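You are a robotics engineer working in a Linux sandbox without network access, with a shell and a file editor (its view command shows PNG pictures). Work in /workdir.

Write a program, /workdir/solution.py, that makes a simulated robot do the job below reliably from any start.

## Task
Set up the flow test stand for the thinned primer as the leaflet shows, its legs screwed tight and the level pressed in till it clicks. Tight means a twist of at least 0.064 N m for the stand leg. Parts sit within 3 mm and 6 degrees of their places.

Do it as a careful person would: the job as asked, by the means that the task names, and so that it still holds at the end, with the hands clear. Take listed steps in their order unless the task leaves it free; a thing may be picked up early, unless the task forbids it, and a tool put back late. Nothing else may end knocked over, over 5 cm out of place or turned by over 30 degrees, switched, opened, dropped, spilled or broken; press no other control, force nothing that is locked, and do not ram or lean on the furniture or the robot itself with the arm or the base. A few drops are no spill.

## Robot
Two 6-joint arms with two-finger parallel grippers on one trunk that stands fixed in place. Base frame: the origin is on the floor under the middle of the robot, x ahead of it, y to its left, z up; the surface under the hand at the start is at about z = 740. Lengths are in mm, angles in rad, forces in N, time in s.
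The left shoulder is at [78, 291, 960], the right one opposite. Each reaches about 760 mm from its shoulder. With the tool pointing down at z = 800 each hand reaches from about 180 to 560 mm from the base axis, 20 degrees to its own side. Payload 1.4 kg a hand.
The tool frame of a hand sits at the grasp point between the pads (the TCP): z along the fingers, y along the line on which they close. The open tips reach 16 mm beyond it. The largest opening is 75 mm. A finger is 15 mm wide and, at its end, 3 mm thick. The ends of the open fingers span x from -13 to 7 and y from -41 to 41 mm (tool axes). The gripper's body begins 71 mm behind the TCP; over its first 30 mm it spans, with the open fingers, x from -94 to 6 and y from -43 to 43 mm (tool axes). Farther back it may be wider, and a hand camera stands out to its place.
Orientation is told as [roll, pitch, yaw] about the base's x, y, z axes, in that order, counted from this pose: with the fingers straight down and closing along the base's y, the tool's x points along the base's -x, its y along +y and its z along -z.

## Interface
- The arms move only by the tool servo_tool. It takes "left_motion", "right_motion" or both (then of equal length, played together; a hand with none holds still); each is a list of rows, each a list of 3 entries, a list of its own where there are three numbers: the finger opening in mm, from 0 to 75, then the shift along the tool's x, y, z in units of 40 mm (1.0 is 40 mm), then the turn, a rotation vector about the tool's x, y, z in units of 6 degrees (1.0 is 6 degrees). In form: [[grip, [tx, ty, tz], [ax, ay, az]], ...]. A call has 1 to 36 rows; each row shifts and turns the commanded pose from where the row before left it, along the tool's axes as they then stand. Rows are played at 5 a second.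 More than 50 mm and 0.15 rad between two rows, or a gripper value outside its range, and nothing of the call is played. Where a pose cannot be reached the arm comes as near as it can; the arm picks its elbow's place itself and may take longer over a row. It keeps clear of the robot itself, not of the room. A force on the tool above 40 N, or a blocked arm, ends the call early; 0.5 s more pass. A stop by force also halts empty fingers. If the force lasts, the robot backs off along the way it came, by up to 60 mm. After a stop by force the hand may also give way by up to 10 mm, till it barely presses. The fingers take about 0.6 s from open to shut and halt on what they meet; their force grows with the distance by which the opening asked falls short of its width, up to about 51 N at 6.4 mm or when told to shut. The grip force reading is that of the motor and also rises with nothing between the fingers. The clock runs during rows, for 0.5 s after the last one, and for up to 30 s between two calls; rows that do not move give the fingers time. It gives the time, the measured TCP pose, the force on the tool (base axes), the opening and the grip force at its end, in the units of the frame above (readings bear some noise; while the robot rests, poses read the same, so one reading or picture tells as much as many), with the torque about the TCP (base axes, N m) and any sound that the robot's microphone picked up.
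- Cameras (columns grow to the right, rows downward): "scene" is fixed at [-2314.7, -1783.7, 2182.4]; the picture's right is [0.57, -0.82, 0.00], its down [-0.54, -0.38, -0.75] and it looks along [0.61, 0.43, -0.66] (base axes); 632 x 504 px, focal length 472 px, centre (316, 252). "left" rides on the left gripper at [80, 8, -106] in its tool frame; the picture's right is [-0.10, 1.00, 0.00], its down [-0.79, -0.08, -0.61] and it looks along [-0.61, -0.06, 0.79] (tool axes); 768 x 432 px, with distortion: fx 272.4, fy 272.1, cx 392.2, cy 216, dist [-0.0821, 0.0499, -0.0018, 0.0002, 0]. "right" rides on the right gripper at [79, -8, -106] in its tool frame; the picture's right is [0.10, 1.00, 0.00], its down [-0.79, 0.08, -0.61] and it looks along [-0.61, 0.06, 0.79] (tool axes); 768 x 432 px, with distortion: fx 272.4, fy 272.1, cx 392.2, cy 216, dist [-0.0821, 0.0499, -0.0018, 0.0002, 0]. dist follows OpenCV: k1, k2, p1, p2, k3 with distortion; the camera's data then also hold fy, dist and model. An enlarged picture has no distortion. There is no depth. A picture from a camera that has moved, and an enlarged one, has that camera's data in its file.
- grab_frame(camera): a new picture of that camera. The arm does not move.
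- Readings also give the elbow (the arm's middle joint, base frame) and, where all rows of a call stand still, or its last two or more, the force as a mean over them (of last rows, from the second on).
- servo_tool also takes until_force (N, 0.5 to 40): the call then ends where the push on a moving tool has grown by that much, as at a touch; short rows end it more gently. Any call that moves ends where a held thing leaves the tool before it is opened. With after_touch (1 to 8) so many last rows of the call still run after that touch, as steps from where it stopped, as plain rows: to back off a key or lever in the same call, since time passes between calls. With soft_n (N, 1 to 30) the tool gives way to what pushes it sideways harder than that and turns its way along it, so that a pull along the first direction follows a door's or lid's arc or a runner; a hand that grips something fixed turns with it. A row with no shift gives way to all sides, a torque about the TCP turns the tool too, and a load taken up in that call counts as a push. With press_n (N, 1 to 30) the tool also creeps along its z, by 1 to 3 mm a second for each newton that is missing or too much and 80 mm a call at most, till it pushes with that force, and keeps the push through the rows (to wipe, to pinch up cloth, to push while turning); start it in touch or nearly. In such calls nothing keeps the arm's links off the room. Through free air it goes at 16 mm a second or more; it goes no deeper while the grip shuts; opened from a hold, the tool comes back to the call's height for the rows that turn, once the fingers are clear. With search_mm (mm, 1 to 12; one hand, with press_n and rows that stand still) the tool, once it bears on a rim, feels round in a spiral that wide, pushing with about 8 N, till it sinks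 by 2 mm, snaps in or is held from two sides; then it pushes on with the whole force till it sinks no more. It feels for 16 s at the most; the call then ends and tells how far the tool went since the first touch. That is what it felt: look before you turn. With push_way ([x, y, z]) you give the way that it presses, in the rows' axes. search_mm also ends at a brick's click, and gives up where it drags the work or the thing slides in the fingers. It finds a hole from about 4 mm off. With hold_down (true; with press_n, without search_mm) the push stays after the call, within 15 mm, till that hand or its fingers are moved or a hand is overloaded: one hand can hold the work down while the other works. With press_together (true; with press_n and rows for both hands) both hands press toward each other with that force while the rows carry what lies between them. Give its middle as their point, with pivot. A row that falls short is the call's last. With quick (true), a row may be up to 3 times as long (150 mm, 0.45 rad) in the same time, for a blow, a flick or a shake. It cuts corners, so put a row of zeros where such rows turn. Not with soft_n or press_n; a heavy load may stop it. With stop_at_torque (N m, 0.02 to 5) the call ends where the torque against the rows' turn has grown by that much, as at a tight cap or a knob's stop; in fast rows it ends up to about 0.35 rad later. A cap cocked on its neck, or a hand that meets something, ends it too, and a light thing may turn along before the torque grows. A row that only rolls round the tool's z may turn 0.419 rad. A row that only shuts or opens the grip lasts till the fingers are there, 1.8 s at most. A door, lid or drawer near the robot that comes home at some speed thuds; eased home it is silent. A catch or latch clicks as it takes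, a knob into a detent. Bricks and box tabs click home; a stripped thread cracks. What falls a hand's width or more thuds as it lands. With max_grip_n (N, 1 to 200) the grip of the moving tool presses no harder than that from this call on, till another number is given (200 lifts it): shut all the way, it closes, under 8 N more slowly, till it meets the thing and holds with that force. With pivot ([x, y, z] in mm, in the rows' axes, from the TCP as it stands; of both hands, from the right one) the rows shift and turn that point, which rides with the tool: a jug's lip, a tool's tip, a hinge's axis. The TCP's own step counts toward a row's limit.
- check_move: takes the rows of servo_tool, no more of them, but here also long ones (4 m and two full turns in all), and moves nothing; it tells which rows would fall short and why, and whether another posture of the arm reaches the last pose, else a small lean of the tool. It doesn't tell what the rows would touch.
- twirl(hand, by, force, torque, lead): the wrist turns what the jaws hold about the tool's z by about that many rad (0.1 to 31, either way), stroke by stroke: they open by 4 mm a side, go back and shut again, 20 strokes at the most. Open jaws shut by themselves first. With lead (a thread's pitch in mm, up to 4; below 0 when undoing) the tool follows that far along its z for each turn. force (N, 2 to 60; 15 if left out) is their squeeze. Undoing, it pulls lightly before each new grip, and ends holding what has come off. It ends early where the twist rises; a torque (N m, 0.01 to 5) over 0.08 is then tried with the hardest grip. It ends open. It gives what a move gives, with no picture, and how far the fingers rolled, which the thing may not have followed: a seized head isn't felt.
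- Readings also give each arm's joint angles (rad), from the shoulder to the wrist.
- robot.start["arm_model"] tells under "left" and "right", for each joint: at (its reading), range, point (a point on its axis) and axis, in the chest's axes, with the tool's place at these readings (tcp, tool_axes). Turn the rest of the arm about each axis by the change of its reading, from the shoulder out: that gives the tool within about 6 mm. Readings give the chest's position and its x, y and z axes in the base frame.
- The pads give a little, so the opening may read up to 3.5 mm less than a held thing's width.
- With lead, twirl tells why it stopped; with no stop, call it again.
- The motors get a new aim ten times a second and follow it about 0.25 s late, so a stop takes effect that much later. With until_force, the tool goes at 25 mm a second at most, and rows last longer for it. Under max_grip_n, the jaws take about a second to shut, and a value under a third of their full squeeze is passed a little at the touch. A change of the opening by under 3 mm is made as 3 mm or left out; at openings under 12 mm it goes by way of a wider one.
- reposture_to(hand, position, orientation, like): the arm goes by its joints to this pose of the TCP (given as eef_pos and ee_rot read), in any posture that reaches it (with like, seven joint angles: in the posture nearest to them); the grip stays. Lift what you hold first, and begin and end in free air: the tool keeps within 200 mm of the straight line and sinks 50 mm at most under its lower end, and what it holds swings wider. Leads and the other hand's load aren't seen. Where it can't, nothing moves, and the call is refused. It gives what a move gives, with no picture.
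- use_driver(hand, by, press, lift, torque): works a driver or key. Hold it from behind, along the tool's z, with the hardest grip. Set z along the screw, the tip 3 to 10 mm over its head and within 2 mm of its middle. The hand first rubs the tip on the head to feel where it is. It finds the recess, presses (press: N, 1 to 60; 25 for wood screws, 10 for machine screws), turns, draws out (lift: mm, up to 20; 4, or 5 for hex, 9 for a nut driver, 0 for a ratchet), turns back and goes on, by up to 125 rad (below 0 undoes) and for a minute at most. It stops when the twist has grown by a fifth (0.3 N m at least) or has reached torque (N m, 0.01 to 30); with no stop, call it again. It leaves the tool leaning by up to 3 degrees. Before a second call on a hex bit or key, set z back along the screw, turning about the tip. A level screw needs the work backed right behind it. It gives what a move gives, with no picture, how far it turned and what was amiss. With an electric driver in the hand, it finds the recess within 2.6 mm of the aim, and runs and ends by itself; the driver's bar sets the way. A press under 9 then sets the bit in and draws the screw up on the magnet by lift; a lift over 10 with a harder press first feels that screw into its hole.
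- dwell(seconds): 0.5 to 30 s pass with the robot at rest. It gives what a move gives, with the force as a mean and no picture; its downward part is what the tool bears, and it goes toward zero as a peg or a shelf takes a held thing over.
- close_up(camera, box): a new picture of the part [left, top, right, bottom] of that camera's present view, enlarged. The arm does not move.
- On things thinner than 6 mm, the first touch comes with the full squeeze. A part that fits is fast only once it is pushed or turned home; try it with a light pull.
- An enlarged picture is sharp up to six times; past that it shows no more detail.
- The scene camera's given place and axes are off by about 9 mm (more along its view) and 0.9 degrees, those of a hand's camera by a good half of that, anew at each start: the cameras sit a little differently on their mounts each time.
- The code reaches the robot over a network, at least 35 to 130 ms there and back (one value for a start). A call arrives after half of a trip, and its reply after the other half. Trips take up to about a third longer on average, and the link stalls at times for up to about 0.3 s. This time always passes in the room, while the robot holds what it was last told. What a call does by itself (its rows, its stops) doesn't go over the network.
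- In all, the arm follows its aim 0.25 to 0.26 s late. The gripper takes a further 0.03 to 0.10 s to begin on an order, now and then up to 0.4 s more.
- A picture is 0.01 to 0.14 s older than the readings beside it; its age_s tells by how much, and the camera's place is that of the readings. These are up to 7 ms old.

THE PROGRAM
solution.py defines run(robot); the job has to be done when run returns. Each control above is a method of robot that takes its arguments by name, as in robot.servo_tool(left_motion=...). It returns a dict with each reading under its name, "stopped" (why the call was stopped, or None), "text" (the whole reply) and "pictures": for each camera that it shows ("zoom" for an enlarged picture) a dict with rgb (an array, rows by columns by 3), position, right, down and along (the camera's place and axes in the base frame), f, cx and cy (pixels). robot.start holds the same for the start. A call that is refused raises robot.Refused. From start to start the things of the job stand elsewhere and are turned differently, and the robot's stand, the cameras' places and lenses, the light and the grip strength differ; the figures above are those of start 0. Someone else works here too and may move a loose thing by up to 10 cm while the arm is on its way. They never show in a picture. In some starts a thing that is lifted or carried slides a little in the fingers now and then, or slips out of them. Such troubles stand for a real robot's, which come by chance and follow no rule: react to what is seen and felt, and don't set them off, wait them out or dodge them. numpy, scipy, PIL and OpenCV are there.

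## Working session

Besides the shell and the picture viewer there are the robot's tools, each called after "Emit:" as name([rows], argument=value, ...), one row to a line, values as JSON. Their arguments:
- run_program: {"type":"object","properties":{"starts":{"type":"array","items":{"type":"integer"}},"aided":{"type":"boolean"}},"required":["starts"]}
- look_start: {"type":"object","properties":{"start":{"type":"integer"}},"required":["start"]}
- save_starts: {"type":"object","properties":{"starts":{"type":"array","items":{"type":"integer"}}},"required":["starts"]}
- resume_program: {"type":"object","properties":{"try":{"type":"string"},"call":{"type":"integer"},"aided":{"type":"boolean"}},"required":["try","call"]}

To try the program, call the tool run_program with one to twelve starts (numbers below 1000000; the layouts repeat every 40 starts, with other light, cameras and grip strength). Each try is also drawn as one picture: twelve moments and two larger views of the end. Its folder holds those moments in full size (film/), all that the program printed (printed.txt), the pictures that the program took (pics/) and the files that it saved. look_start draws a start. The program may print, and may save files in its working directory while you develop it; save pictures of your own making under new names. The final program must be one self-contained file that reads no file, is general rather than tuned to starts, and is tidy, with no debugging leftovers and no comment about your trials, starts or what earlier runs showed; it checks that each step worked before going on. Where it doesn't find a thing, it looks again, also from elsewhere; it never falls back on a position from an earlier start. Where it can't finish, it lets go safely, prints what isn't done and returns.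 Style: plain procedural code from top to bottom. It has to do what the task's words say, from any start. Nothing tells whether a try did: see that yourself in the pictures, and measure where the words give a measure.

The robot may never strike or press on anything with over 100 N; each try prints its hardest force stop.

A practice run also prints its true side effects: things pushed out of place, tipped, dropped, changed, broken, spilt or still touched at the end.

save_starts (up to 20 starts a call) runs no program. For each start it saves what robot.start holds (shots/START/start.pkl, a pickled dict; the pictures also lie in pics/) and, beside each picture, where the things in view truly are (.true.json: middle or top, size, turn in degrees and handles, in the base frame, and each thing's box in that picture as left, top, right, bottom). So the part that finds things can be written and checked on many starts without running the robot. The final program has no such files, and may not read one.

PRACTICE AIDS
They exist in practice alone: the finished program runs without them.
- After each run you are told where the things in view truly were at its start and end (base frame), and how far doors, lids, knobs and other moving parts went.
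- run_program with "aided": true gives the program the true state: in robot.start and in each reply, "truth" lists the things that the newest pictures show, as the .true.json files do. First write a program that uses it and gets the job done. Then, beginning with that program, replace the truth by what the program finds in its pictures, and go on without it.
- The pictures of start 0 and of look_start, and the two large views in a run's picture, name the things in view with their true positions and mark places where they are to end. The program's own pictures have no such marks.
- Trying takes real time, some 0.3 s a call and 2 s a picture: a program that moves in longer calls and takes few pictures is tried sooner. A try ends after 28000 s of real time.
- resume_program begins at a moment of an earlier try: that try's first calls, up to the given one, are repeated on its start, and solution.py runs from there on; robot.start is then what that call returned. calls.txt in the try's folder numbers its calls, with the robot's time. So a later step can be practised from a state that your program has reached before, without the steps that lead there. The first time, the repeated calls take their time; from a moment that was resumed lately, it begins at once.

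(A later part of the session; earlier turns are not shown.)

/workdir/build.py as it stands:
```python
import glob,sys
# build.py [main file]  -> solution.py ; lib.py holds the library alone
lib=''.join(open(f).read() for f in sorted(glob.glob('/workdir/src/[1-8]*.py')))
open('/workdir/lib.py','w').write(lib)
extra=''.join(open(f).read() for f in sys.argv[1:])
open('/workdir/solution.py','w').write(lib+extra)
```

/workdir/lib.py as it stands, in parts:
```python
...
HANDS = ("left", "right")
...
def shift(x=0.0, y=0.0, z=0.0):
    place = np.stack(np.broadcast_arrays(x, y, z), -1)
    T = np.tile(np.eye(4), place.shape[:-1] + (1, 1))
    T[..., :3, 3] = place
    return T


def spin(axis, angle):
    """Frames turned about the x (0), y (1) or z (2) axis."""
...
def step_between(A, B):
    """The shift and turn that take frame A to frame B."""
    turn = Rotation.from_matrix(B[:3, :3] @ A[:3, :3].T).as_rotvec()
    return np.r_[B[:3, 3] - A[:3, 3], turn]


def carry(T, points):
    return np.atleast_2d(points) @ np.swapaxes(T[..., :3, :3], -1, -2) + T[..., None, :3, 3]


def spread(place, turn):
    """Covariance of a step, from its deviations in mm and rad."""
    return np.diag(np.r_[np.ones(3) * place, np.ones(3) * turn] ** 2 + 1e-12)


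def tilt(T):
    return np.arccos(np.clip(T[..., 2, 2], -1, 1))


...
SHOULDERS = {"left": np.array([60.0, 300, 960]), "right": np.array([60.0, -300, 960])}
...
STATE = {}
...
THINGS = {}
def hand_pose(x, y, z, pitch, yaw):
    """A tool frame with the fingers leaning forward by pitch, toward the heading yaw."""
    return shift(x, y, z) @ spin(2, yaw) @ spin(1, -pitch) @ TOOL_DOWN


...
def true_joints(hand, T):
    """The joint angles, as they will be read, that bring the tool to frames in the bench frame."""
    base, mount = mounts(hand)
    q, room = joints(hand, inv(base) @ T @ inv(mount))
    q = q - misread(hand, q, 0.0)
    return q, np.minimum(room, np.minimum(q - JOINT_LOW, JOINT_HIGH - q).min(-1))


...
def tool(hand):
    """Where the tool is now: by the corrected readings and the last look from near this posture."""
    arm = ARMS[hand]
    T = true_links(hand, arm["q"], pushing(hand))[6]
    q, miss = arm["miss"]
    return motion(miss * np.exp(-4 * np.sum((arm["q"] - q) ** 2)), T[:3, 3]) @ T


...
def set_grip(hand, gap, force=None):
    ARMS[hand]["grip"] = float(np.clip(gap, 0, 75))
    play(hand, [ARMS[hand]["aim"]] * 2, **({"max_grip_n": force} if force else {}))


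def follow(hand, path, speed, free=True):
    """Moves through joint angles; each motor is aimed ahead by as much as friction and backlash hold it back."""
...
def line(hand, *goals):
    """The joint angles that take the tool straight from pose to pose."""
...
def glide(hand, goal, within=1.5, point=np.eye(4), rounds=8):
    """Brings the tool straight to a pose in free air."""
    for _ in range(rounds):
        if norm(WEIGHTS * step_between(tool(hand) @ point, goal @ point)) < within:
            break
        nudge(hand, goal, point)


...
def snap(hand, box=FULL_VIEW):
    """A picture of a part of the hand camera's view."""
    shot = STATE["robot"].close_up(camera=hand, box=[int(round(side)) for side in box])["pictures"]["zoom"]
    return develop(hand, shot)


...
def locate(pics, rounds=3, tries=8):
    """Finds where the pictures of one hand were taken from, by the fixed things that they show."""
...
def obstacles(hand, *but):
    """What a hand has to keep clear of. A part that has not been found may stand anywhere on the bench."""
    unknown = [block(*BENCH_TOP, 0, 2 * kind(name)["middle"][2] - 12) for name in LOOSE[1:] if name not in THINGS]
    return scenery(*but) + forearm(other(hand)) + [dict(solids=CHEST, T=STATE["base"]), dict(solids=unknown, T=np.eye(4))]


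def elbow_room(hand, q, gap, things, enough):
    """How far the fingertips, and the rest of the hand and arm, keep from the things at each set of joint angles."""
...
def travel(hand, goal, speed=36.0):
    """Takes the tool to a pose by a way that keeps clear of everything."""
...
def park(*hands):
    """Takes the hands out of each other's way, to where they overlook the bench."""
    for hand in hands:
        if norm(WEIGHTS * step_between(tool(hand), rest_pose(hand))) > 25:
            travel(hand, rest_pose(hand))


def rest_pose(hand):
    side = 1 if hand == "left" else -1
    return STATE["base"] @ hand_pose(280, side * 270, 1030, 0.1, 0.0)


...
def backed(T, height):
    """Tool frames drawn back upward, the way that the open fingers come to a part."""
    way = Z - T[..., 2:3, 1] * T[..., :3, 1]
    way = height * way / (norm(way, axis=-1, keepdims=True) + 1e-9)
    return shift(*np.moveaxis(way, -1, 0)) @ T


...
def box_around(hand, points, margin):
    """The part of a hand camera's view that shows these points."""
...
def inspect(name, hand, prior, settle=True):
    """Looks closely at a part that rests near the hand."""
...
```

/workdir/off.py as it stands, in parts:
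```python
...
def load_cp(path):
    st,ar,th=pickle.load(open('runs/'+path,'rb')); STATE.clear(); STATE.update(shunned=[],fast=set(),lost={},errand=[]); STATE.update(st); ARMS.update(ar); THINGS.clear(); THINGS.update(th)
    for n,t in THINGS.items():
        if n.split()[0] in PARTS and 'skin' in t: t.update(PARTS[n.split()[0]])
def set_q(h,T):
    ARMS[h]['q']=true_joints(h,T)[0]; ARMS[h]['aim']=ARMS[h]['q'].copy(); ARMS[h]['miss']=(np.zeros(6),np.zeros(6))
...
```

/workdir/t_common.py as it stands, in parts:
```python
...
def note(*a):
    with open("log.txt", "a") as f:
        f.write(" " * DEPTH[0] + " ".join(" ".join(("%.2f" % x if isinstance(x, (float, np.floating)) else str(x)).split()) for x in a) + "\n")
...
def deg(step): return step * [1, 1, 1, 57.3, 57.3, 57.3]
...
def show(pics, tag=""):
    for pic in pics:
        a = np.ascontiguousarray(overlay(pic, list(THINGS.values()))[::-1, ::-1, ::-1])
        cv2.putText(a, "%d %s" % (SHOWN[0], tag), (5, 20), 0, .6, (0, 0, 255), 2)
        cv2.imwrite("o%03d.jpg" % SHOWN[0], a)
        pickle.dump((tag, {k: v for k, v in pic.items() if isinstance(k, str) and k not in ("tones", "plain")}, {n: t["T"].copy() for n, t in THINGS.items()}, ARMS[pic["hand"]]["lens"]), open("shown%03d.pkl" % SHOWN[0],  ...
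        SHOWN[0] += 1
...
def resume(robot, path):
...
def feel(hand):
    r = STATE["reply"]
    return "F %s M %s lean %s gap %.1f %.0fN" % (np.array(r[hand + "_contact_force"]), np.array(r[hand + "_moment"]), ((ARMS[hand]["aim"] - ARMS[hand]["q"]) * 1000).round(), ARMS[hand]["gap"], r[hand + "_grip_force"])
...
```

```bash
cd /workdir && python3 build.py && cat > far.py <<'EOF'
from off import *
def cands(T0, centre, gap, aheads=(6,), ups=(0,1,2,3,4), slack=2.5):
    out=[]
    P=np.array(list(product(np.arange(35,76,2.5),range(-50,51,5),range(-90,91,5))))
    # roll about the tool z
    Ts=np.array([hand_pose(0,0,0,np.radians(p),np.radians(h))@spin(2,np.radians(r)) for p,h,r in P])
    for hand in HANDS:
        for ahead in aheads:
          for up in ups:
            T=shift(*centre)@shift(0,0,up)@Ts@shift(-0.5,0,-ahead)
            room=true_joints(hand,T)[1]
            g=np.flatnonzero(room>0.04)
            if not len(g): continue
            tips,body=elbow_room(hand,true_joints(hand,T[g])[0],gap,obstacles(hand,'level'),(3.5,15))
            ok=(tips>-0.5)&(body>3)
            if ok.any():
                i=np.flatnonzero(ok)[np.argmin(np.abs(T[g][ok][:,2,1]))]
                print(hand,'ahead',ahead,'up',up,'n',ok.sum(),'best',P[g[i]],'ytilt %.0f'%np.degrees(np.arcsin(T[g[i]][2,1])),'tips %.1f body %.1f room %.2f'%(tips[i],body[i],room[g[i]]))
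for cp in ('043_start19/cp_30.pkl','043_start19/cp_82.pkl','045_start29/cp_69.pkl'):
    load_cp(cp); STATE['whim']=0; STATE['shunned']=[]
    for h in HANDS: set_q(h,rest_pose(h))
    T=THINGS['level']['T']; c=carry(T,(0,0,14.5))[0]; print(cp,c,np.degrees(tilt(T)),T[:3,2], [norm((carry(inv(STATE['base']),c)[0]-SHOULDERS[h])[:2]) for h in HANDS])
    cands(T,c,30,aheads=(6,10),ups=(0,3,6,9))
EOF
python3 far.py
```

```text
043_start19/cp_30.pkl [123.83 -27.4   14.52] 0.004542515423255422 [0. 0. 1.] [np.float64(703.2456430745535), np.float64(713.416615400789)]
left ahead 6 up 3 n 1 best [ 52.5 -35.   35. ] ytilt 27 tips -0.3 body 3.4 room 0.05
left ahead 6 up 6 n 412 best [ 52.5 -35.   35. ] ytilt 27 tips 2.7 body 3.8 room 0.05
left ahead 6 up 9 n 643 best [ 52.5 -40.   35. ] ytilt 27 tips 3.5 body 7.5 room 0.04
left ahead 10 up 3 n 245 best [ 52.5 -40.   30. ] ytilt 23 tips 3.0 body 3.3 room 0.05
left ahead 10 up 6 n 704 best [ 52.5 -40.   30. ] ytilt 23 tips 3.5 body 6.3 room 0.05
left ahead 10 up 9 n 898 best [ 52.5 -40.   30. ] ytilt 23 tips 3.5 body 8.6 room 0.05
right ahead 6 up 6 n 264 best [ 55.  40. -40.] ytilt -32 tips 1.9 body 3.2 room 0.05
right ahead 6 up 9 n 517 best [ 55.  40. -40.] ytilt -32 tips 3.5 body 6.1 room 0.05
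right ahead 10 up 3 n 86 best [ 55.  35. -45.] ytilt -35 tips 0.5 body 5.5 room 0.12
right ahead 10 up 6 n 541 best [ 55.  40. -40.] ytilt -32 tips 3.5 body 5.5 room 0.10
right ahead 10 up 9 n 699 best [ 55.  40. -35.] ytilt -28 tips 3.5 body 3.4 room 0.07
043_start19/cp_82.pkl [138.51 -28.97  12.28] 50.002335807834726 [ 0.76 -0.1   0.64] [np.float64(715.8712425715107), np.float64(725.7598071507146)]
left ahead 6 up 9 n 400 best [ 55. -40.  50.] ytilt 39 tips 1.4 body 6.3 room 0.05
left ahead 10 up 6 n 267 best [ 55. -35.  45.] ytilt 35 tips 1.3 body 5.6 room 0.07
left ahead 10 up 9 n 456 best [ 55. -40.  45.] ytilt 35 tips 3.5 body 4.2 room 0.06
right ahead 6 up 9 n 214 best [ 57.5  40.  -55. ] ytilt -44 tips 0.8 body 8.5 room 0.04
right ahead 10 up 6 n 107 best [ 57.5  35.  -50. ] ytilt -40 tips 0.5 body 5.3 room 0.06
right ahead 10 up 9 n 321 best [ 57.5  35.  -50. ] ytilt -40 tips 3.5 body 8.3 room 0.06
045_start29/cp_69.pkl [114.3  -87.09   6.49] 179.9977891241702 [ 0.  0. -1.] [np.float64(692.2009016291254), np.float64(708.5673669004741)]
left ahead 10 up 9 n 3 best [ 47.5 -15.  -40. ] ytilt -28 tips -0.2 body 6.4 room 0.05
```

```bash
cd /workdir && cat > t_far.py <<'EOF'

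def pinch_pose(hand, centre, ahead, gap, want=None):
    P = np.array(list(product(np.arange(35, 76, 2.5), range(-50, 51, 5), range(-90, 91, 5))))
    Ts = np.array([hand_pose(0, 0, 0, np.radians(p), np.radians(h)) @ spin(2, np.radians(r)) for p, h, r in P])
    T = shift(*centre) @ Ts @ shift(0, 0, -ahead)
    room = true_joints(hand, T)[1]
    g = np.flatnonzero(room > 0.04)
    tips, body = elbow_room(hand, true_joints(hand, T[g])[0], gap, obstacles(hand, "level"), (3.5, 15))
    g = g[(tips > -1) & (body > 2)]
    g = g[true_joints(hand, backed(T[g], 40))[1] > 0.02]
    i = g[np.argmin(np.abs(T[g][:, 2, 1]))]
    note("pinch", hand, P[i], "ytilt", np.degrees(np.arcsin(T[i][2, 1])))
    return T[i]
def peek(hand, tag):
    pic = snap(hand, box_around(hand, carry(tool(hand), [(0, 0, 8)]) + 25 * np.r_[np.eye(3), -np.eye(3)], 5))
    locate([pic, snap(hand)])
    show([pic], tag)
def run(robot):
    resume(robot, CP)
    part = THINGS["level"]
    park(*HANDS)
    G = inv(part["T"]) @ pinch_pose(HAND, carry(part["T"], (0, 0, AT))[0] + UP * Z, AHEAD, GAP)
    set_grip(HAND, GAP)
    travel(HAND, backed(part["T"] @ G, 40))
    T0 = part["T"].copy()
    inspect("level", HAND, spread([4, 4, 1], [0.02, 0.02, 0.1]))
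    pose = shift(*(carry(part["T"], (0, 0, AT)) - carry(T0, (0, 0, AT)))[0]) @ T0 @ G
    for height, within in ((24, 2.0), (12, 1.2)):
        glide(HAND, backed(pose, height), within, rounds=5)
    T1 = part["T"].copy()
    inspect("level", HAND, spread([2, 2, 1], [0.02, 0.02, 0.1]))
    pose = shift(*(carry(part["T"], (0, 0, AT)) - carry(T1, (0, 0, AT)))[0]) @ pose
    glide(HAND, pose, 1.0, rounds=5)
    note("at", deg(step_between(pose, tool(HAND))), feel(HAND))
    peek(HAND, "open")
    try:
        set_grip(HAND, 0, FORCE)
    except Trouble as why:
        note(why)
    note("shut", feel(HAND))
    peek(HAND, "shut")
    try:
        follow(HAND, line(HAND, shift(0, 0, 30) @ tool(HAND)), 5)
    except Trouble as why:
        note(why)
    note("up", feel(HAND))
    peek(HAND, "up")
EOF
echo 'CP,HAND,AT,UP,AHEAD,GAP,FORCE="043_start19/cp_30.pkl","left",14.5,2,9,32,10' > t_par.py; python3 build.py t_common.py t_far.py t_par.py
```

```text
(no output)
```

Emit:
resume_program(try="043_start19", call=30)

```text
start 19: the program ran to its end; ended at 77 s after 31 calls; force stops 0; side effects: flow level is still touched; picture: runs/048_start19/film.png
truly, at the start (base frame, mm): catch beaker middle [429.0, 63.0, 770.0], turned 16.0 degrees; cup ring middle [590.0, 240.0, 763.0], turned -90.0 degrees; flow cup middle [402.0, -45.0, 773.0], turned 64.0 degrees; paint sieve middle [631.0, -298.0, 754.0], turned -20.0 degrees; stopwatch middle [409.0, -307.0, 749.0], turned -65.0 degrees; stand leg middle [430.0, 290.0, 808.0], turned -90.0 degrees; stand leg middle [430.0, 240.0, 808.0], turned -90.0 degrees; stand leg middle [430.0, 190.0, 808.0], turned -90.0 degrees; bubble level middle [703.0, 23.0, 750.0], turned -169.0 degrees; nozzle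 seal middle [425.0, -410.0, 757.0], turned -90.0 degrees; air cap middle [500.0, -405.0, 767.0], turned -90.0 degrees; valve stem middle [425.0, -480.0, 773.0], turned -90.0 degrees
truly, at the end (base frame, mm): catch beaker middle [429.0, 63.0, 770.0], turned 16.0 degrees; cup ring middle [590.0, 240.0, 763.0], turned -90.0 degrees; flow cup middle [402.0, -45.0, 773.0], turned 64.0 degrees; paint sieve middle [631.0, -298.0, 754.0], turned -20.0 degrees; stopwatch middle [409.0, -307.0, 749.0], turned -65.0 degrees; stand leg middle [430.0, 290.0, 808.0], turned -90.0 degrees; stand leg middle [430.0, 240.0, 808.0], turned -90.0 degrees; stand leg middle [430.0, 190.0, 808.0], turned -90.0 degrees; bubble level middle [699.0, 23.0, 771.0], turned -168.0 degrees; leaflet middle [845.0, -33.0, 873.0], turned -87.0 degrees; nozzle seal middle [425.0, -410.0, 757.0], turned -90.0 degrees; valve stem middle [425.0, -480.0, 773.0], turned -90.0 degrees; air cap middle [500.0, -405.0, 767.0], turned -90.0 degrees; air baffle middle [500.0, -475.0, 752.0], turned -90.0 degrees; valve spring middle [425.0, -545.0, 764.0], turned -90.0 degrees; air filter middle [585.0, -425.0, 767.0], turned -90.0 degrees
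```

```bash
cd /workdir && ./lg 048; cat sheet.py; python3 sheet.py 048_start19 0:6
```

```text
/workdir/runs/048_start19
pinch left [ 52.5 -40. 35. ] ytilt 27.07
inspect level [0.5 0.48] (125.0 -28.9 0.1 t0 h-0) moved [ 1.2 -1.5 0. -0. -0. 0. ] pic 0
inspect level [0.49 0.44] (125.1 -30.2 0.2 t0 h0) moved [ 0.1 -1.3 0.1 -0. 0. 0. ] pic 1
at [ 0.98 1.05 1.11 -0.06 -0.23 -0.15] F [1.2 0.1 2.1] M [ 0.01 0.02 -0.04] lean [-6. 20. 5. 8. -1. -7.] gap 32.0 0N
shut F [-0.9 1.6 1.3] M [ 0. -0.03 -0.03] lean [-5. 19. 6. 4. -1. -7.] gap 23.3 14N
up F [-0.5 1. 0.1] M [ 0. -0.02 0. ] lean [ -2. -21. 4. -8. -1. -5.] gap 23.3 13N
import sys,glob,cv2,numpy as np
# sheet.py rundir [indices or a-b] 
d=sorted(glob.glob('/workdir/runs/'+sys.argv[1]+'*'))[-1]; fs=sorted(glob.glob(d+'/o*.jpg'))
idx=[]
for a in sys.argv[2:]:
    idx+=list(range(int(a.split(':')[0]),int(a.split(':')[1]))) if ':' in a else [int(a)]
if idx: fs=[fs[i] for i in idx if i<len(fs)]
cols=2 if len(fs)<=6 else 3; w=768 if cols==2 else 560
ims=[cv2.resize(cv2.imread(f),(w,w*9//16),interpolation=cv2.INTER_AREA) for f in fs]
while len(ims)%cols: ims.append(ims[0]*0)
cv2.imwrite('/workdir/v/a.png',np.vstack([np.hstack(ims[i:i+cols]) for i in range(0,len(ims),cols)])); print(d,len(fs))
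/workdir/runs/048_start19 5
```

View /workdir/v/a.png

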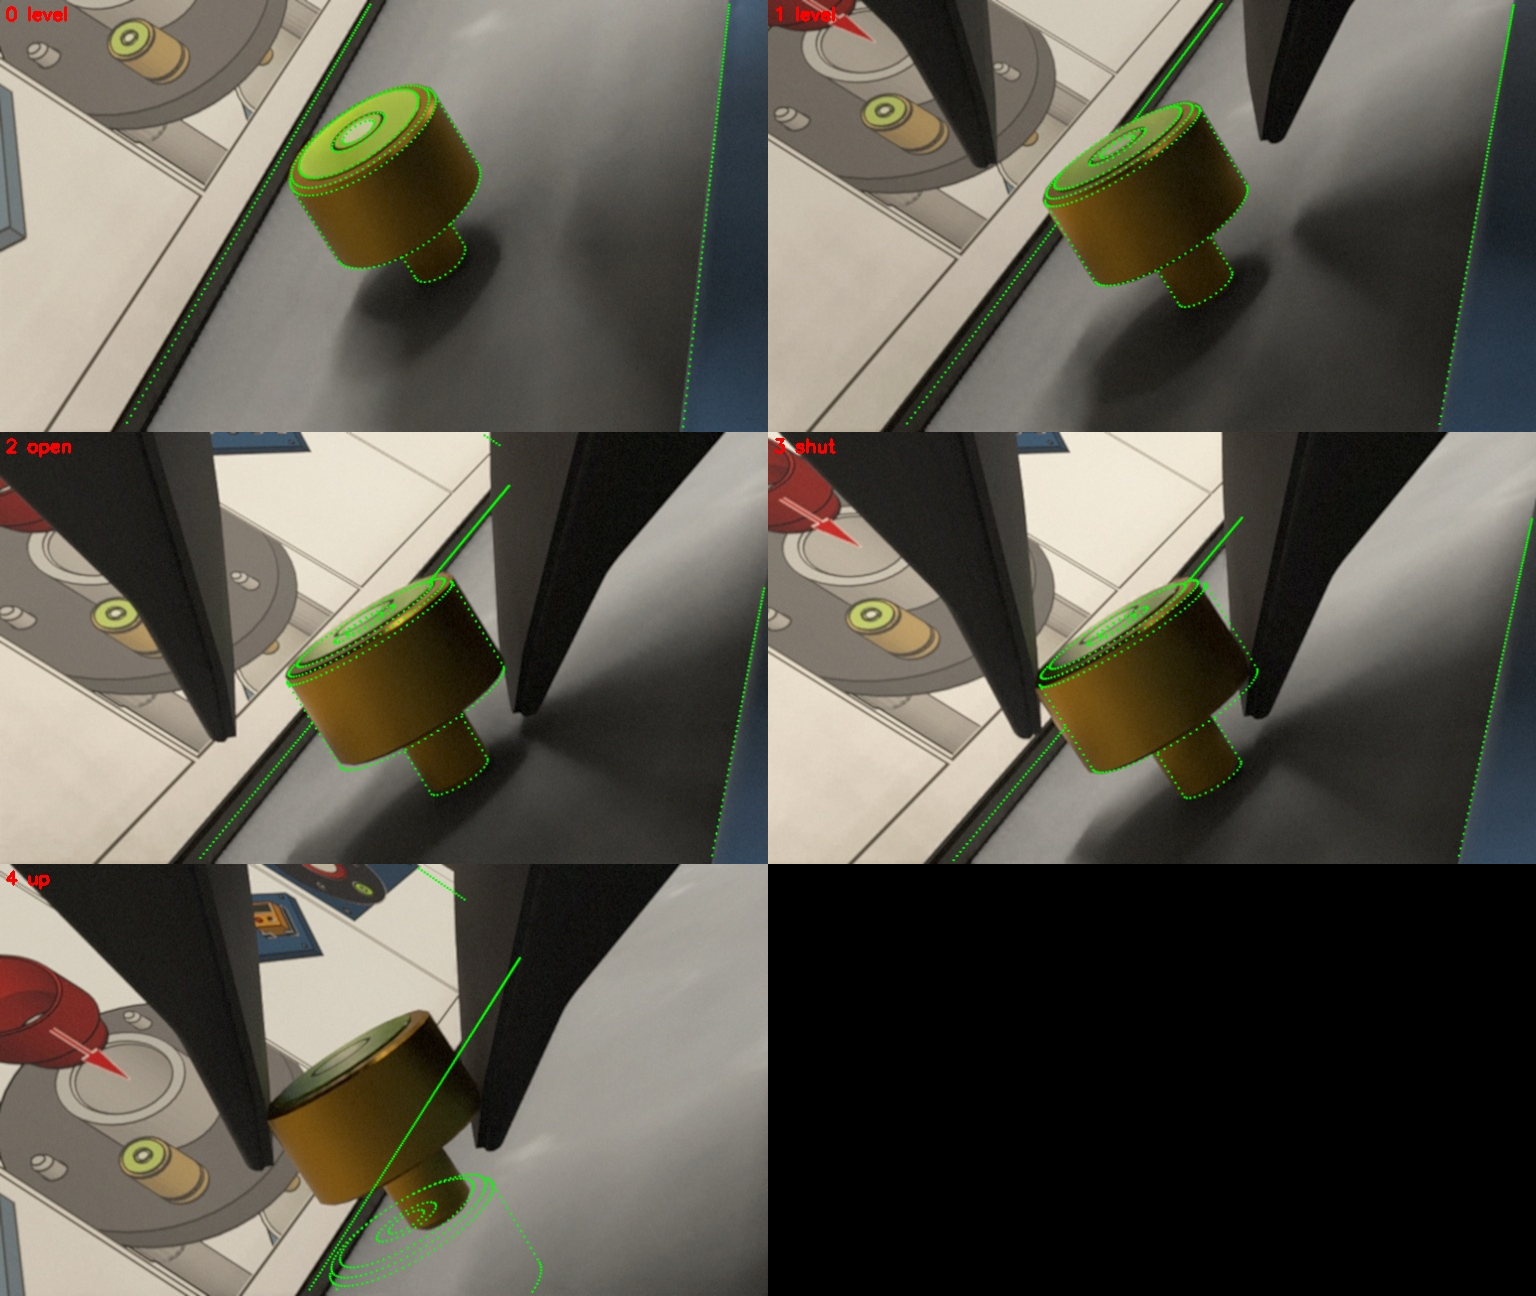

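```bash
cd /workdir && echo 'CP,HAND,AT,UP,AHEAD,GAP,FORCE="045_start29/cp_69.pkl","left",3.5,0.5,10,20,10' > t_par.py; python3 build.py t_common.py t_far.py t_par.py
```

```text
(no output)
```

Emit:
resume_program(try="045_start29", call=69)

```text
start 29: the program ran to its end; ended at 172 s after 24 calls; force stops 0; side effects: flow level is still touched; picture: runs/049_start29/film.png
truly, at the start (base frame, mm): catch beaker middle [430.0, 124.0, 770.0], turned 175.0 degrees; cup ring middle [590.0, 290.0, 763.0], turned -90.0 degrees; flow cup middle [477.0, -256.0, 773.0], turned -125.0 degrees; paint sieve middle [392.0, -58.0, 754.0], turned 117.0 degrees; stopwatch middle [419.0, 33.0, 749.0], turned 60.0 degrees; stand leg middle [430.0, 340.0, 808.0], turned -90.0 degrees; stand leg middle [430.0, 290.0, 808.0], turned -90.0 degrees; stand leg middle [430.0, 240.0, 808.0], turned -90.0 degrees; bubble level middle [685.0, -79.0, 750.0], turned -180.0 degrees; nozzle seal middle [425.0, -360.0, 757.0], turned -90.0 degrees; air cap middle [500.0, -355.0, 767.0], turned -90.0 degrees
truly, at the end (base frame, mm): catch beaker middle [430.0, 124.0, 770.0], turned 175.0 degrees; cup ring middle [590.0, 290.0, 763.0], turned -90.0 degrees; flow cup middle [477.0, -256.0, 773.0], turned -125.0 degrees; paint sieve middle [392.0, -58.0, 754.0], turned 117.0 degrees; stopwatch middle [419.0, 33.0, 749.0], turned 60.0 degrees; stand leg middle [430.0, 340.0, 808.0], turned -90.0 degrees; stand leg middle [430.0, 290.0, 808.0], turned -90.0 degrees; stand leg middle [430.0, 240.0, 808.0], turned -90.0 degrees; bubble level middle [693.0, 8.0, 773.0], turned -174.0 degrees; leaflet middle [849.0, 79.0, 873.0], turned -85.0 degrees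; nozzle seal middle [425.0, -360.0, 757.0], turned -90.0 degrees; valve stem middle [425.0, -430.0, 773.0], turned -90.0 degrees; air cap middle [500.0, -355.0, 767.0], turned -90.0 degrees; valve spring middle [425.0, -495.0, 764.0], turned -90.0 degrees; air baffle middle [500.0, -425.0, 752.0], turned -90.0 degrees; air filter middle [585.0, -375.0, 767.0], turned -90.0 degrees
```

```bash
cd /workdir && ./lg 049; python3 sheet.py 049_start29 1:5
```

```text
/workdir/runs/049_start29
pinch left [ 47.5 -15. -40. ] ytilt -28.29
inspect level [0.63 0.51] (113.0 -87.4 20.9 t180 h-180) moved [-1.3 -0.3 -0.1 0. -0. 0. ] pic 0
inspect level [0.54 0.42] (113.0 -87.4 20.9 t180 h180) moved [-0. 0. 0. -0. 0. -0.] pic 1
at [ 2.79 -2.61 6.1 -0.48 -0.96 -0.34] F [ 0.9 -0.3 3.1] M [0.04 0. 0.02] lean [ 6. 21. 3. 13. -4. 5.] gap 19.8 0N
shut F [-0.5 -0.5 3. ] M [-0.02 -0.02 0.04] lean [ 6. 21. 5. 6. 0. 7.] gap 7.3 11N
up F [-1.3 0. -0.3] M [-0.03 0. 0. ] lean [ 5. -21. 18. -13. 0. 5.] gap 6.9 9N
/workdir/runs/049_start29 4
```

View /workdir/v/a.png

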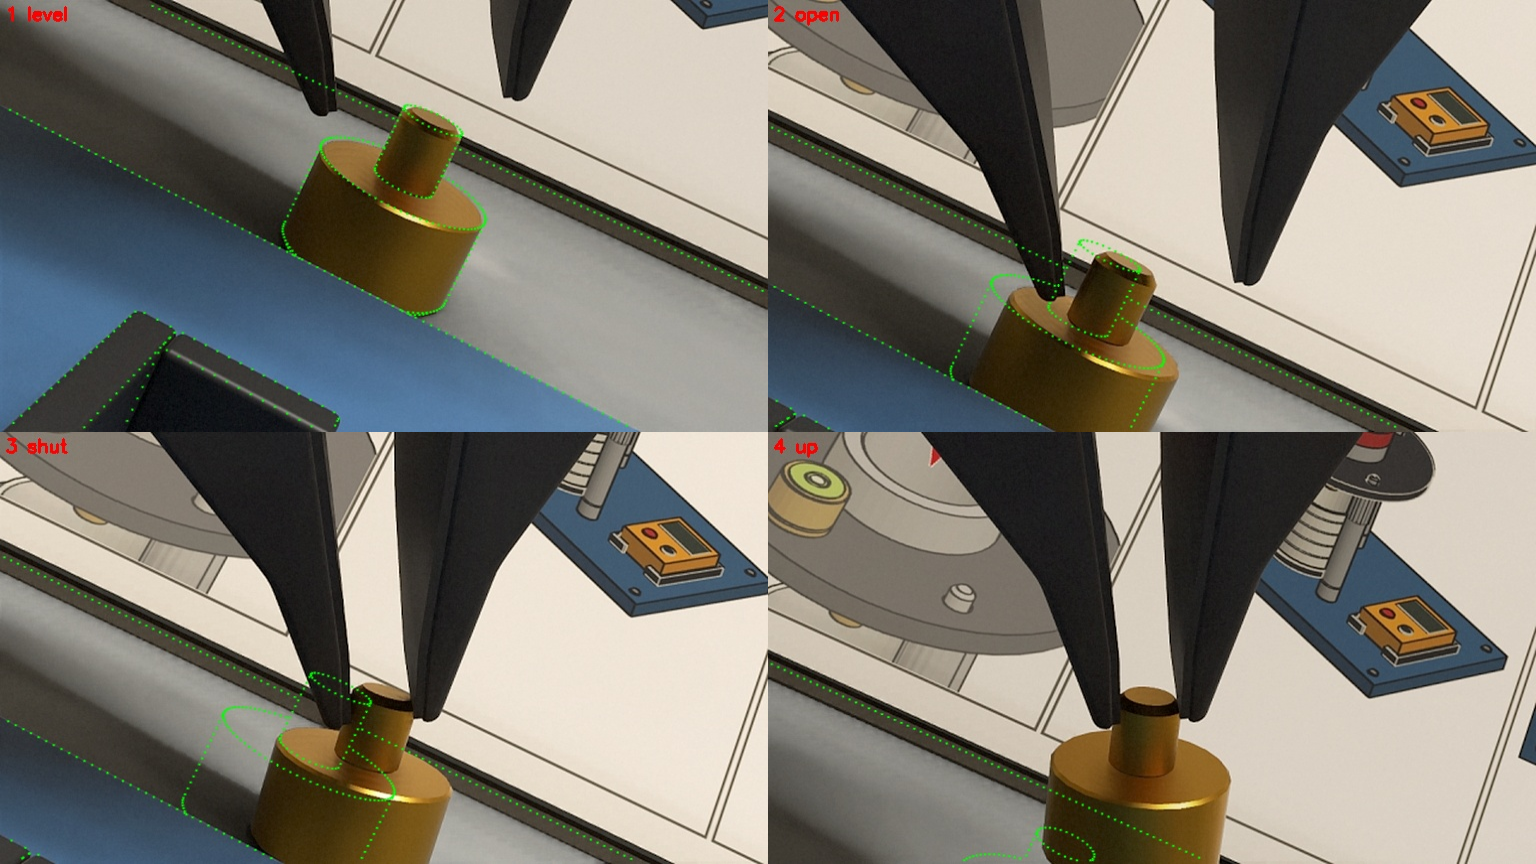

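```bash
cd /workdir && echo 'CP,HAND,AT,UP,AHEAD,GAP,FORCE="043_start19/cp_82.pkl","left",14.5,5,9,29,10' > t_par.py; python3 build.py t_common.py t_far.py t_par.py
```

```text
(no output)
```

Emit:
resume_program(try="043_start19", call=82)

```text
start 19: the program ran to its end; ended at 212 s after 28 calls; force stops 0; side effects: flow level is still touched; picture: runs/050_start19/film.png
truly, at the start (base frame, mm): catch beaker middle [429.0, 63.0, 770.0], turned 16.0 degrees; cup ring middle [590.0, 240.0, 763.0], turned -90.0 degrees; flow cup middle [402.0, -45.0, 773.0], turned 64.0 degrees; paint sieve middle [631.0, -298.0, 754.0], turned -20.0 degrees; stopwatch middle [409.0, -307.0, 749.0], turned -65.0 degrees; stand leg middle [430.0, 290.0, 808.0], turned -90.0 degrees; stand leg middle [430.0, 240.0, 808.0], turned -90.0 degrees; stand leg middle [430.0, 190.0, 808.0], turned -90.0 degrees; bubble level middle [703.0, 23.0, 750.0], turned -169.0 degrees; nozzle seal middle [425.0, -410.0, 757.0], turned -90.0 degrees; air cap middle [500.0, -405.0, 767.0], turned -90.0 degrees; valve stem middle [425.0, -480.0, 773.0], turned -90.0 degrees
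truly, at the end (base frame, mm): catch beaker middle [429.0, 63.0, 770.0], turned 16.0 degrees; cup ring middle [590.0, 240.0, 763.0], turned -90.0 degrees; flow cup middle [402.0, -45.0, 773.0], turned 64.0 degrees; paint sieve middle [631.0, -298.0, 754.0], turned -20.0 degrees; stopwatch middle [409.0, -307.0, 749.0], turned -65.0 degrees; stand leg middle [430.0, 290.0, 808.0], turned -90.0 degrees; stand leg middle [430.0, 240.0, 808.0], turned -90.0 degrees; stand leg middle [430.0, 190.0, 808.0], turned -90.0 degrees; bubble level middle [706.0, 36.0, 760.0], turned 158.0 degrees; leaflet middle [845.0, -33.0, 873.0], turned -87.0 degrees; nozzle seal middle [425.0, -410.0, 757.0], turned -90.0 degrees; valve stem middle [425.0, -480.0, 773.0], turned -90.0 degrees; air cap middle [500.0, -405.0, 767.0], turned -90.0 degrees; air baffle middle [500.0, -475.0, 752.0], turned -90.0 degrees; valve spring middle [425.0, -545.0, 764.0], turned -90.0 degrees; air filter middle [585.0, -425.0, 767.0], turned -90.0 degrees
```

```bash
cd /workdir && ./lg 050; python3 sheet.py 050_start19 1:5
```

```text
/workdir/runs/050_start19
pinch left [ 55. -35. 45.] ytilt 35.40
inspect level [0.51 0.44] (127.4 -27.3 2.9 t50 h-8) moved [-0.1 0.2 -0. -0. 0. -0.1] pic 0
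inspect level [0.48 0.41] (127.8 -27.8 2.9 t50 h-8) moved [ 0.3 -0.5 -0. 0. 0. -0.2] pic 1
at [ 0.03 -1. 0.44 -0.13 0.06 -0.37] F [ 2.5 -0.9 1. ] M [-0.02 -0.03 -0.03] lean [ 6. -4. 5. 13. 11. -5.] gap 28.6 0N
shut F [ 2.2 -0.6 0.4] M [ 0. -0.01 -0.04] lean [ 4. -1. -3. 11. 8. -5.] gap 11.4 20N
up F [-0.4 0.3 -0.1] M [-0.02 -0.01 0.01] lean [ 2. -21. 18. -13. 6. -3.] gap 11.4 19N
/workdir/runs/050_start19 4
```

View /workdir/v/a.png

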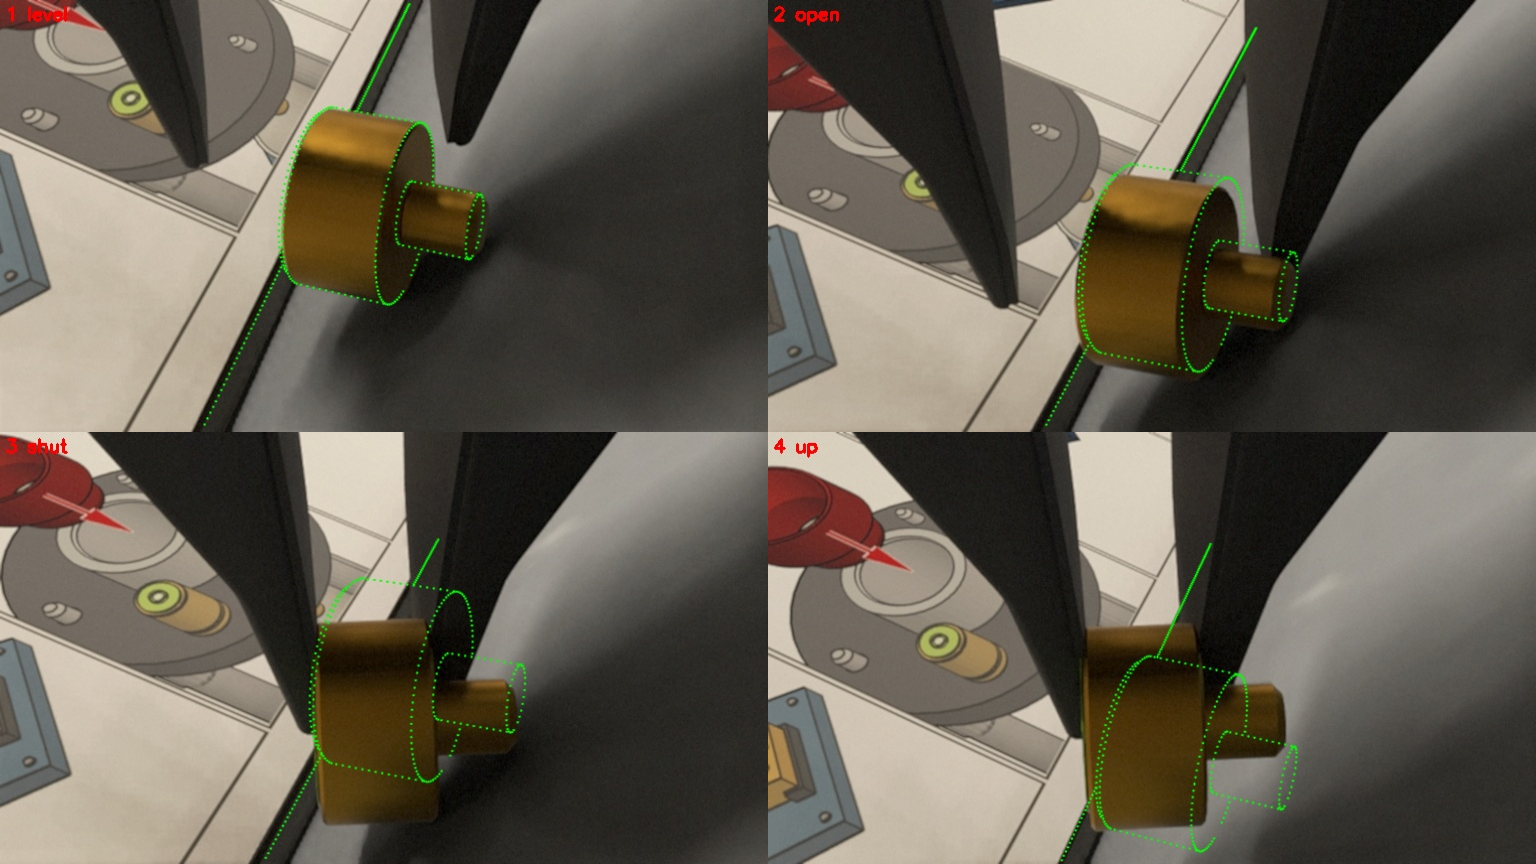

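```bash
cd /workdir && echo 'CP,HAND,AT,UP,AHEAD,GAP,FORCE="045_start29/cp_69.pkl","left",14.5,9,10,30,10' > t_par.py; python3 build.py t_common.py t_far.py t_par.py
```

```text
(no output)
```

Emit:
resume_program(try="045_start29", call=69)

```text
start 29: the program ran to its end; ended at 163 s after 21 calls; force stops 0; side effects: flow level is still touched; picture: runs/051_start29/film.png
truly, at the start (base frame, mm): catch beaker middle [430.0, 124.0, 770.0], turned 175.0 degrees; cup ring middle [590.0, 290.0, 763.0], turned -90.0 degrees; flow cup middle [477.0, -256.0, 773.0], turned -125.0 degrees; paint sieve middle [392.0, -58.0, 754.0], turned 117.0 degrees; stopwatch middle [419.0, 33.0, 749.0], turned 60.0 degrees; stand leg middle [430.0, 340.0, 808.0], turned -90.0 degrees; stand leg middle [430.0, 290.0, 808.0], turned -90.0 degrees; stand leg middle [430.0, 240.0, 808.0], turned -90.0 degrees; bubble level middle [685.0, -79.0, 750.0], turned -180.0 degrees; nozzle seal middle [425.0, -360.0, 757.0], turned -90.0 degrees; air cap middle [500.0, -355.0, 767.0], turned -90.0 degrees
truly, at the end (base frame, mm): catch beaker middle [430.0, 124.0, 770.0], turned 175.0 degrees; cup ring middle [590.0, 290.0, 763.0], turned -90.0 degrees; flow cup middle [477.0, -256.0, 773.0], turned -125.0 degrees; paint sieve middle [392.0, -58.0, 754.0], turned 117.0 degrees; stopwatch middle [419.0, 33.0, 749.0], turned 60.0 degrees; stand leg middle [430.0, 340.0, 808.0], turned -90.0 degrees; stand leg middle [430.0, 290.0, 808.0], turned -90.0 degrees; stand leg middle [430.0, 240.0, 808.0], turned -90.0 degrees; bubble level middle [697.0, 10.0, 754.0], turned -158.0 degrees; leaflet middle [849.0, 79.0, 873.0], turned -85.0 degrees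; nozzle seal middle [425.0, -360.0, 757.0], turned -90.0 degrees; valve stem middle [425.0, -430.0, 773.0], turned -90.0 degrees; air cap middle [500.0, -355.0, 767.0], turned -90.0 degrees; valve spring middle [425.0, -495.0, 764.0], turned -90.0 degrees; air baffle middle [500.0, -425.0, 752.0], turned -90.0 degrees; air filter middle [585.0, -375.0, 767.0], turned -90.0 degrees
```

```bash
cd /workdir && ./lg 051; python3 sheet.py 051_start29 1:5; python3 -c "
import cv2; a=cv2.imread('v/a.png'); cv2.imwrite('v/a.png',cv2.resize(a,None,fx=.6,fy=.6,interpolation=cv2.INTER_AREA))"
```

```text
/workdir/runs/051_start29
pinch left [ 47.5 -15. -40. ] ytilt -28.29
inspect level [0.66 0.54] (113.0 -87.4 20.9 t180 h180) moved [-1.3 -0.3 -0.1 0. -0. -0. ] pic 0
inspect level [0.53 0.38] (112.8 -87.4 20.9 t180 h180) moved [-0.2 0. -0. -0. 0. 0. ] pic 1
at [ 0.92 -0.03 0.33 0.17 -0.15 0.2 ] F [0.1 0.5 0.1] M [ 0.02 -0.03 -0.01] lean [-5. -8. 11. 12. -8. -3.] gap 30.0 0N
shut F [-1. 1.7 2.8] M [0.02 0.03 0. ] lean [-3. -6. 17. -7. -8. -1.] gap 17.2 11N
the left arm was stopped: stopped in row 4 (left hand): the held thing left the tool; the commanded pose is now the measured one
up F [-1.6 0.6 0.4] M [-0.01 -0.01 0.01] lean [0. 0. 0. 0. 0. 0.] gap 6.9 15N
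/workdir/runs/051_start29 4
```

View /workdir/v/a.png

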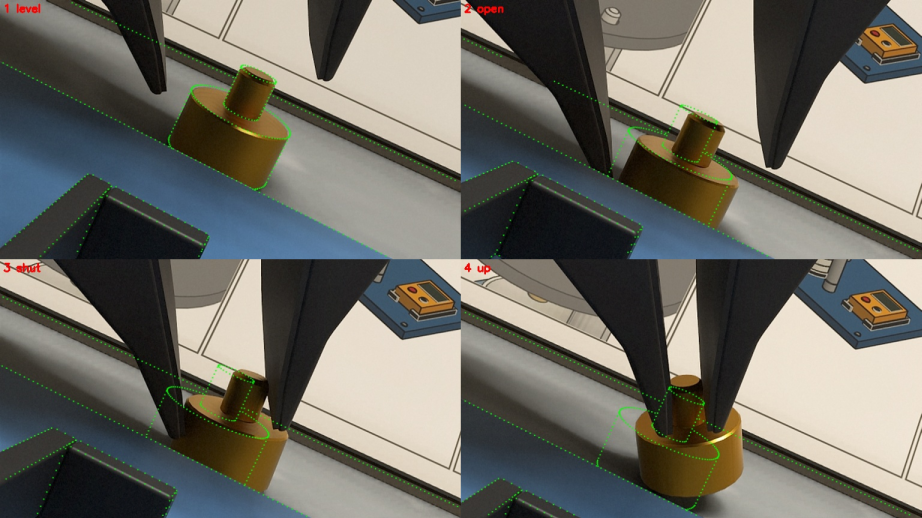

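```bash
cd /workdir && grep -l "left the tool" runs/0[34]*/log.txt | head -20; ls runs/043_start17 | grep -v -E "^(o|shown|cp_|survey)"; head -5 runs/043_start17/calls.txt; grep -h -A4 "left the tool" runs/04[0135]*/log.txt | grep -E "left the tool|lay_down" | cut -c1-60,130-190 | head -30
```

```text
runs/035_start0/log.txt
runs/038_start0/log.txt
runs/038_start5/log.txt
runs/038_start9/log.txt
runs/040_start0/log.txt
runs/041_start0/log.txt
runs/041_start8/log.txt
runs/043_start18/log.txt
runs/043_start19/log.txt
runs/043_start5/log.txt
runs/044_start0/log.txt
runs/044_start9/log.txt
runs/045_start28/log.txt
calls.txt
film
film.png
log.txt
pics
printed.txt
solution.py
1 2.4 s servo_tool
2 2.6 s close_up
3 4.2 s servo_tool
4 6.4 s servo_tool
5 6.5 s close_up
TROUBLE in take the right arm was stopped: stopped in row 6  the measured one c45 t71
   TROUBLE in travel the left arm was stopped: stopped in ro now the measured one c46 t80 
  TROUBLE in take the right arm was stopped: stopped in row ow the measured one c593 t1036 
  TROUBLE in take the left arm was stopped: stopped in row 6 the measured one c43 t80 
   TROUBLE in set_grip the left arm was stopped: stopped in s now the measured one c46 t91 
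   TROUBLE in travel the left arm was stopped: stopped in ro now the measured one c152 t278 
   TROUBLE in travel the left arm was stopped: stopped in ronow the measured one c146 t285 
```

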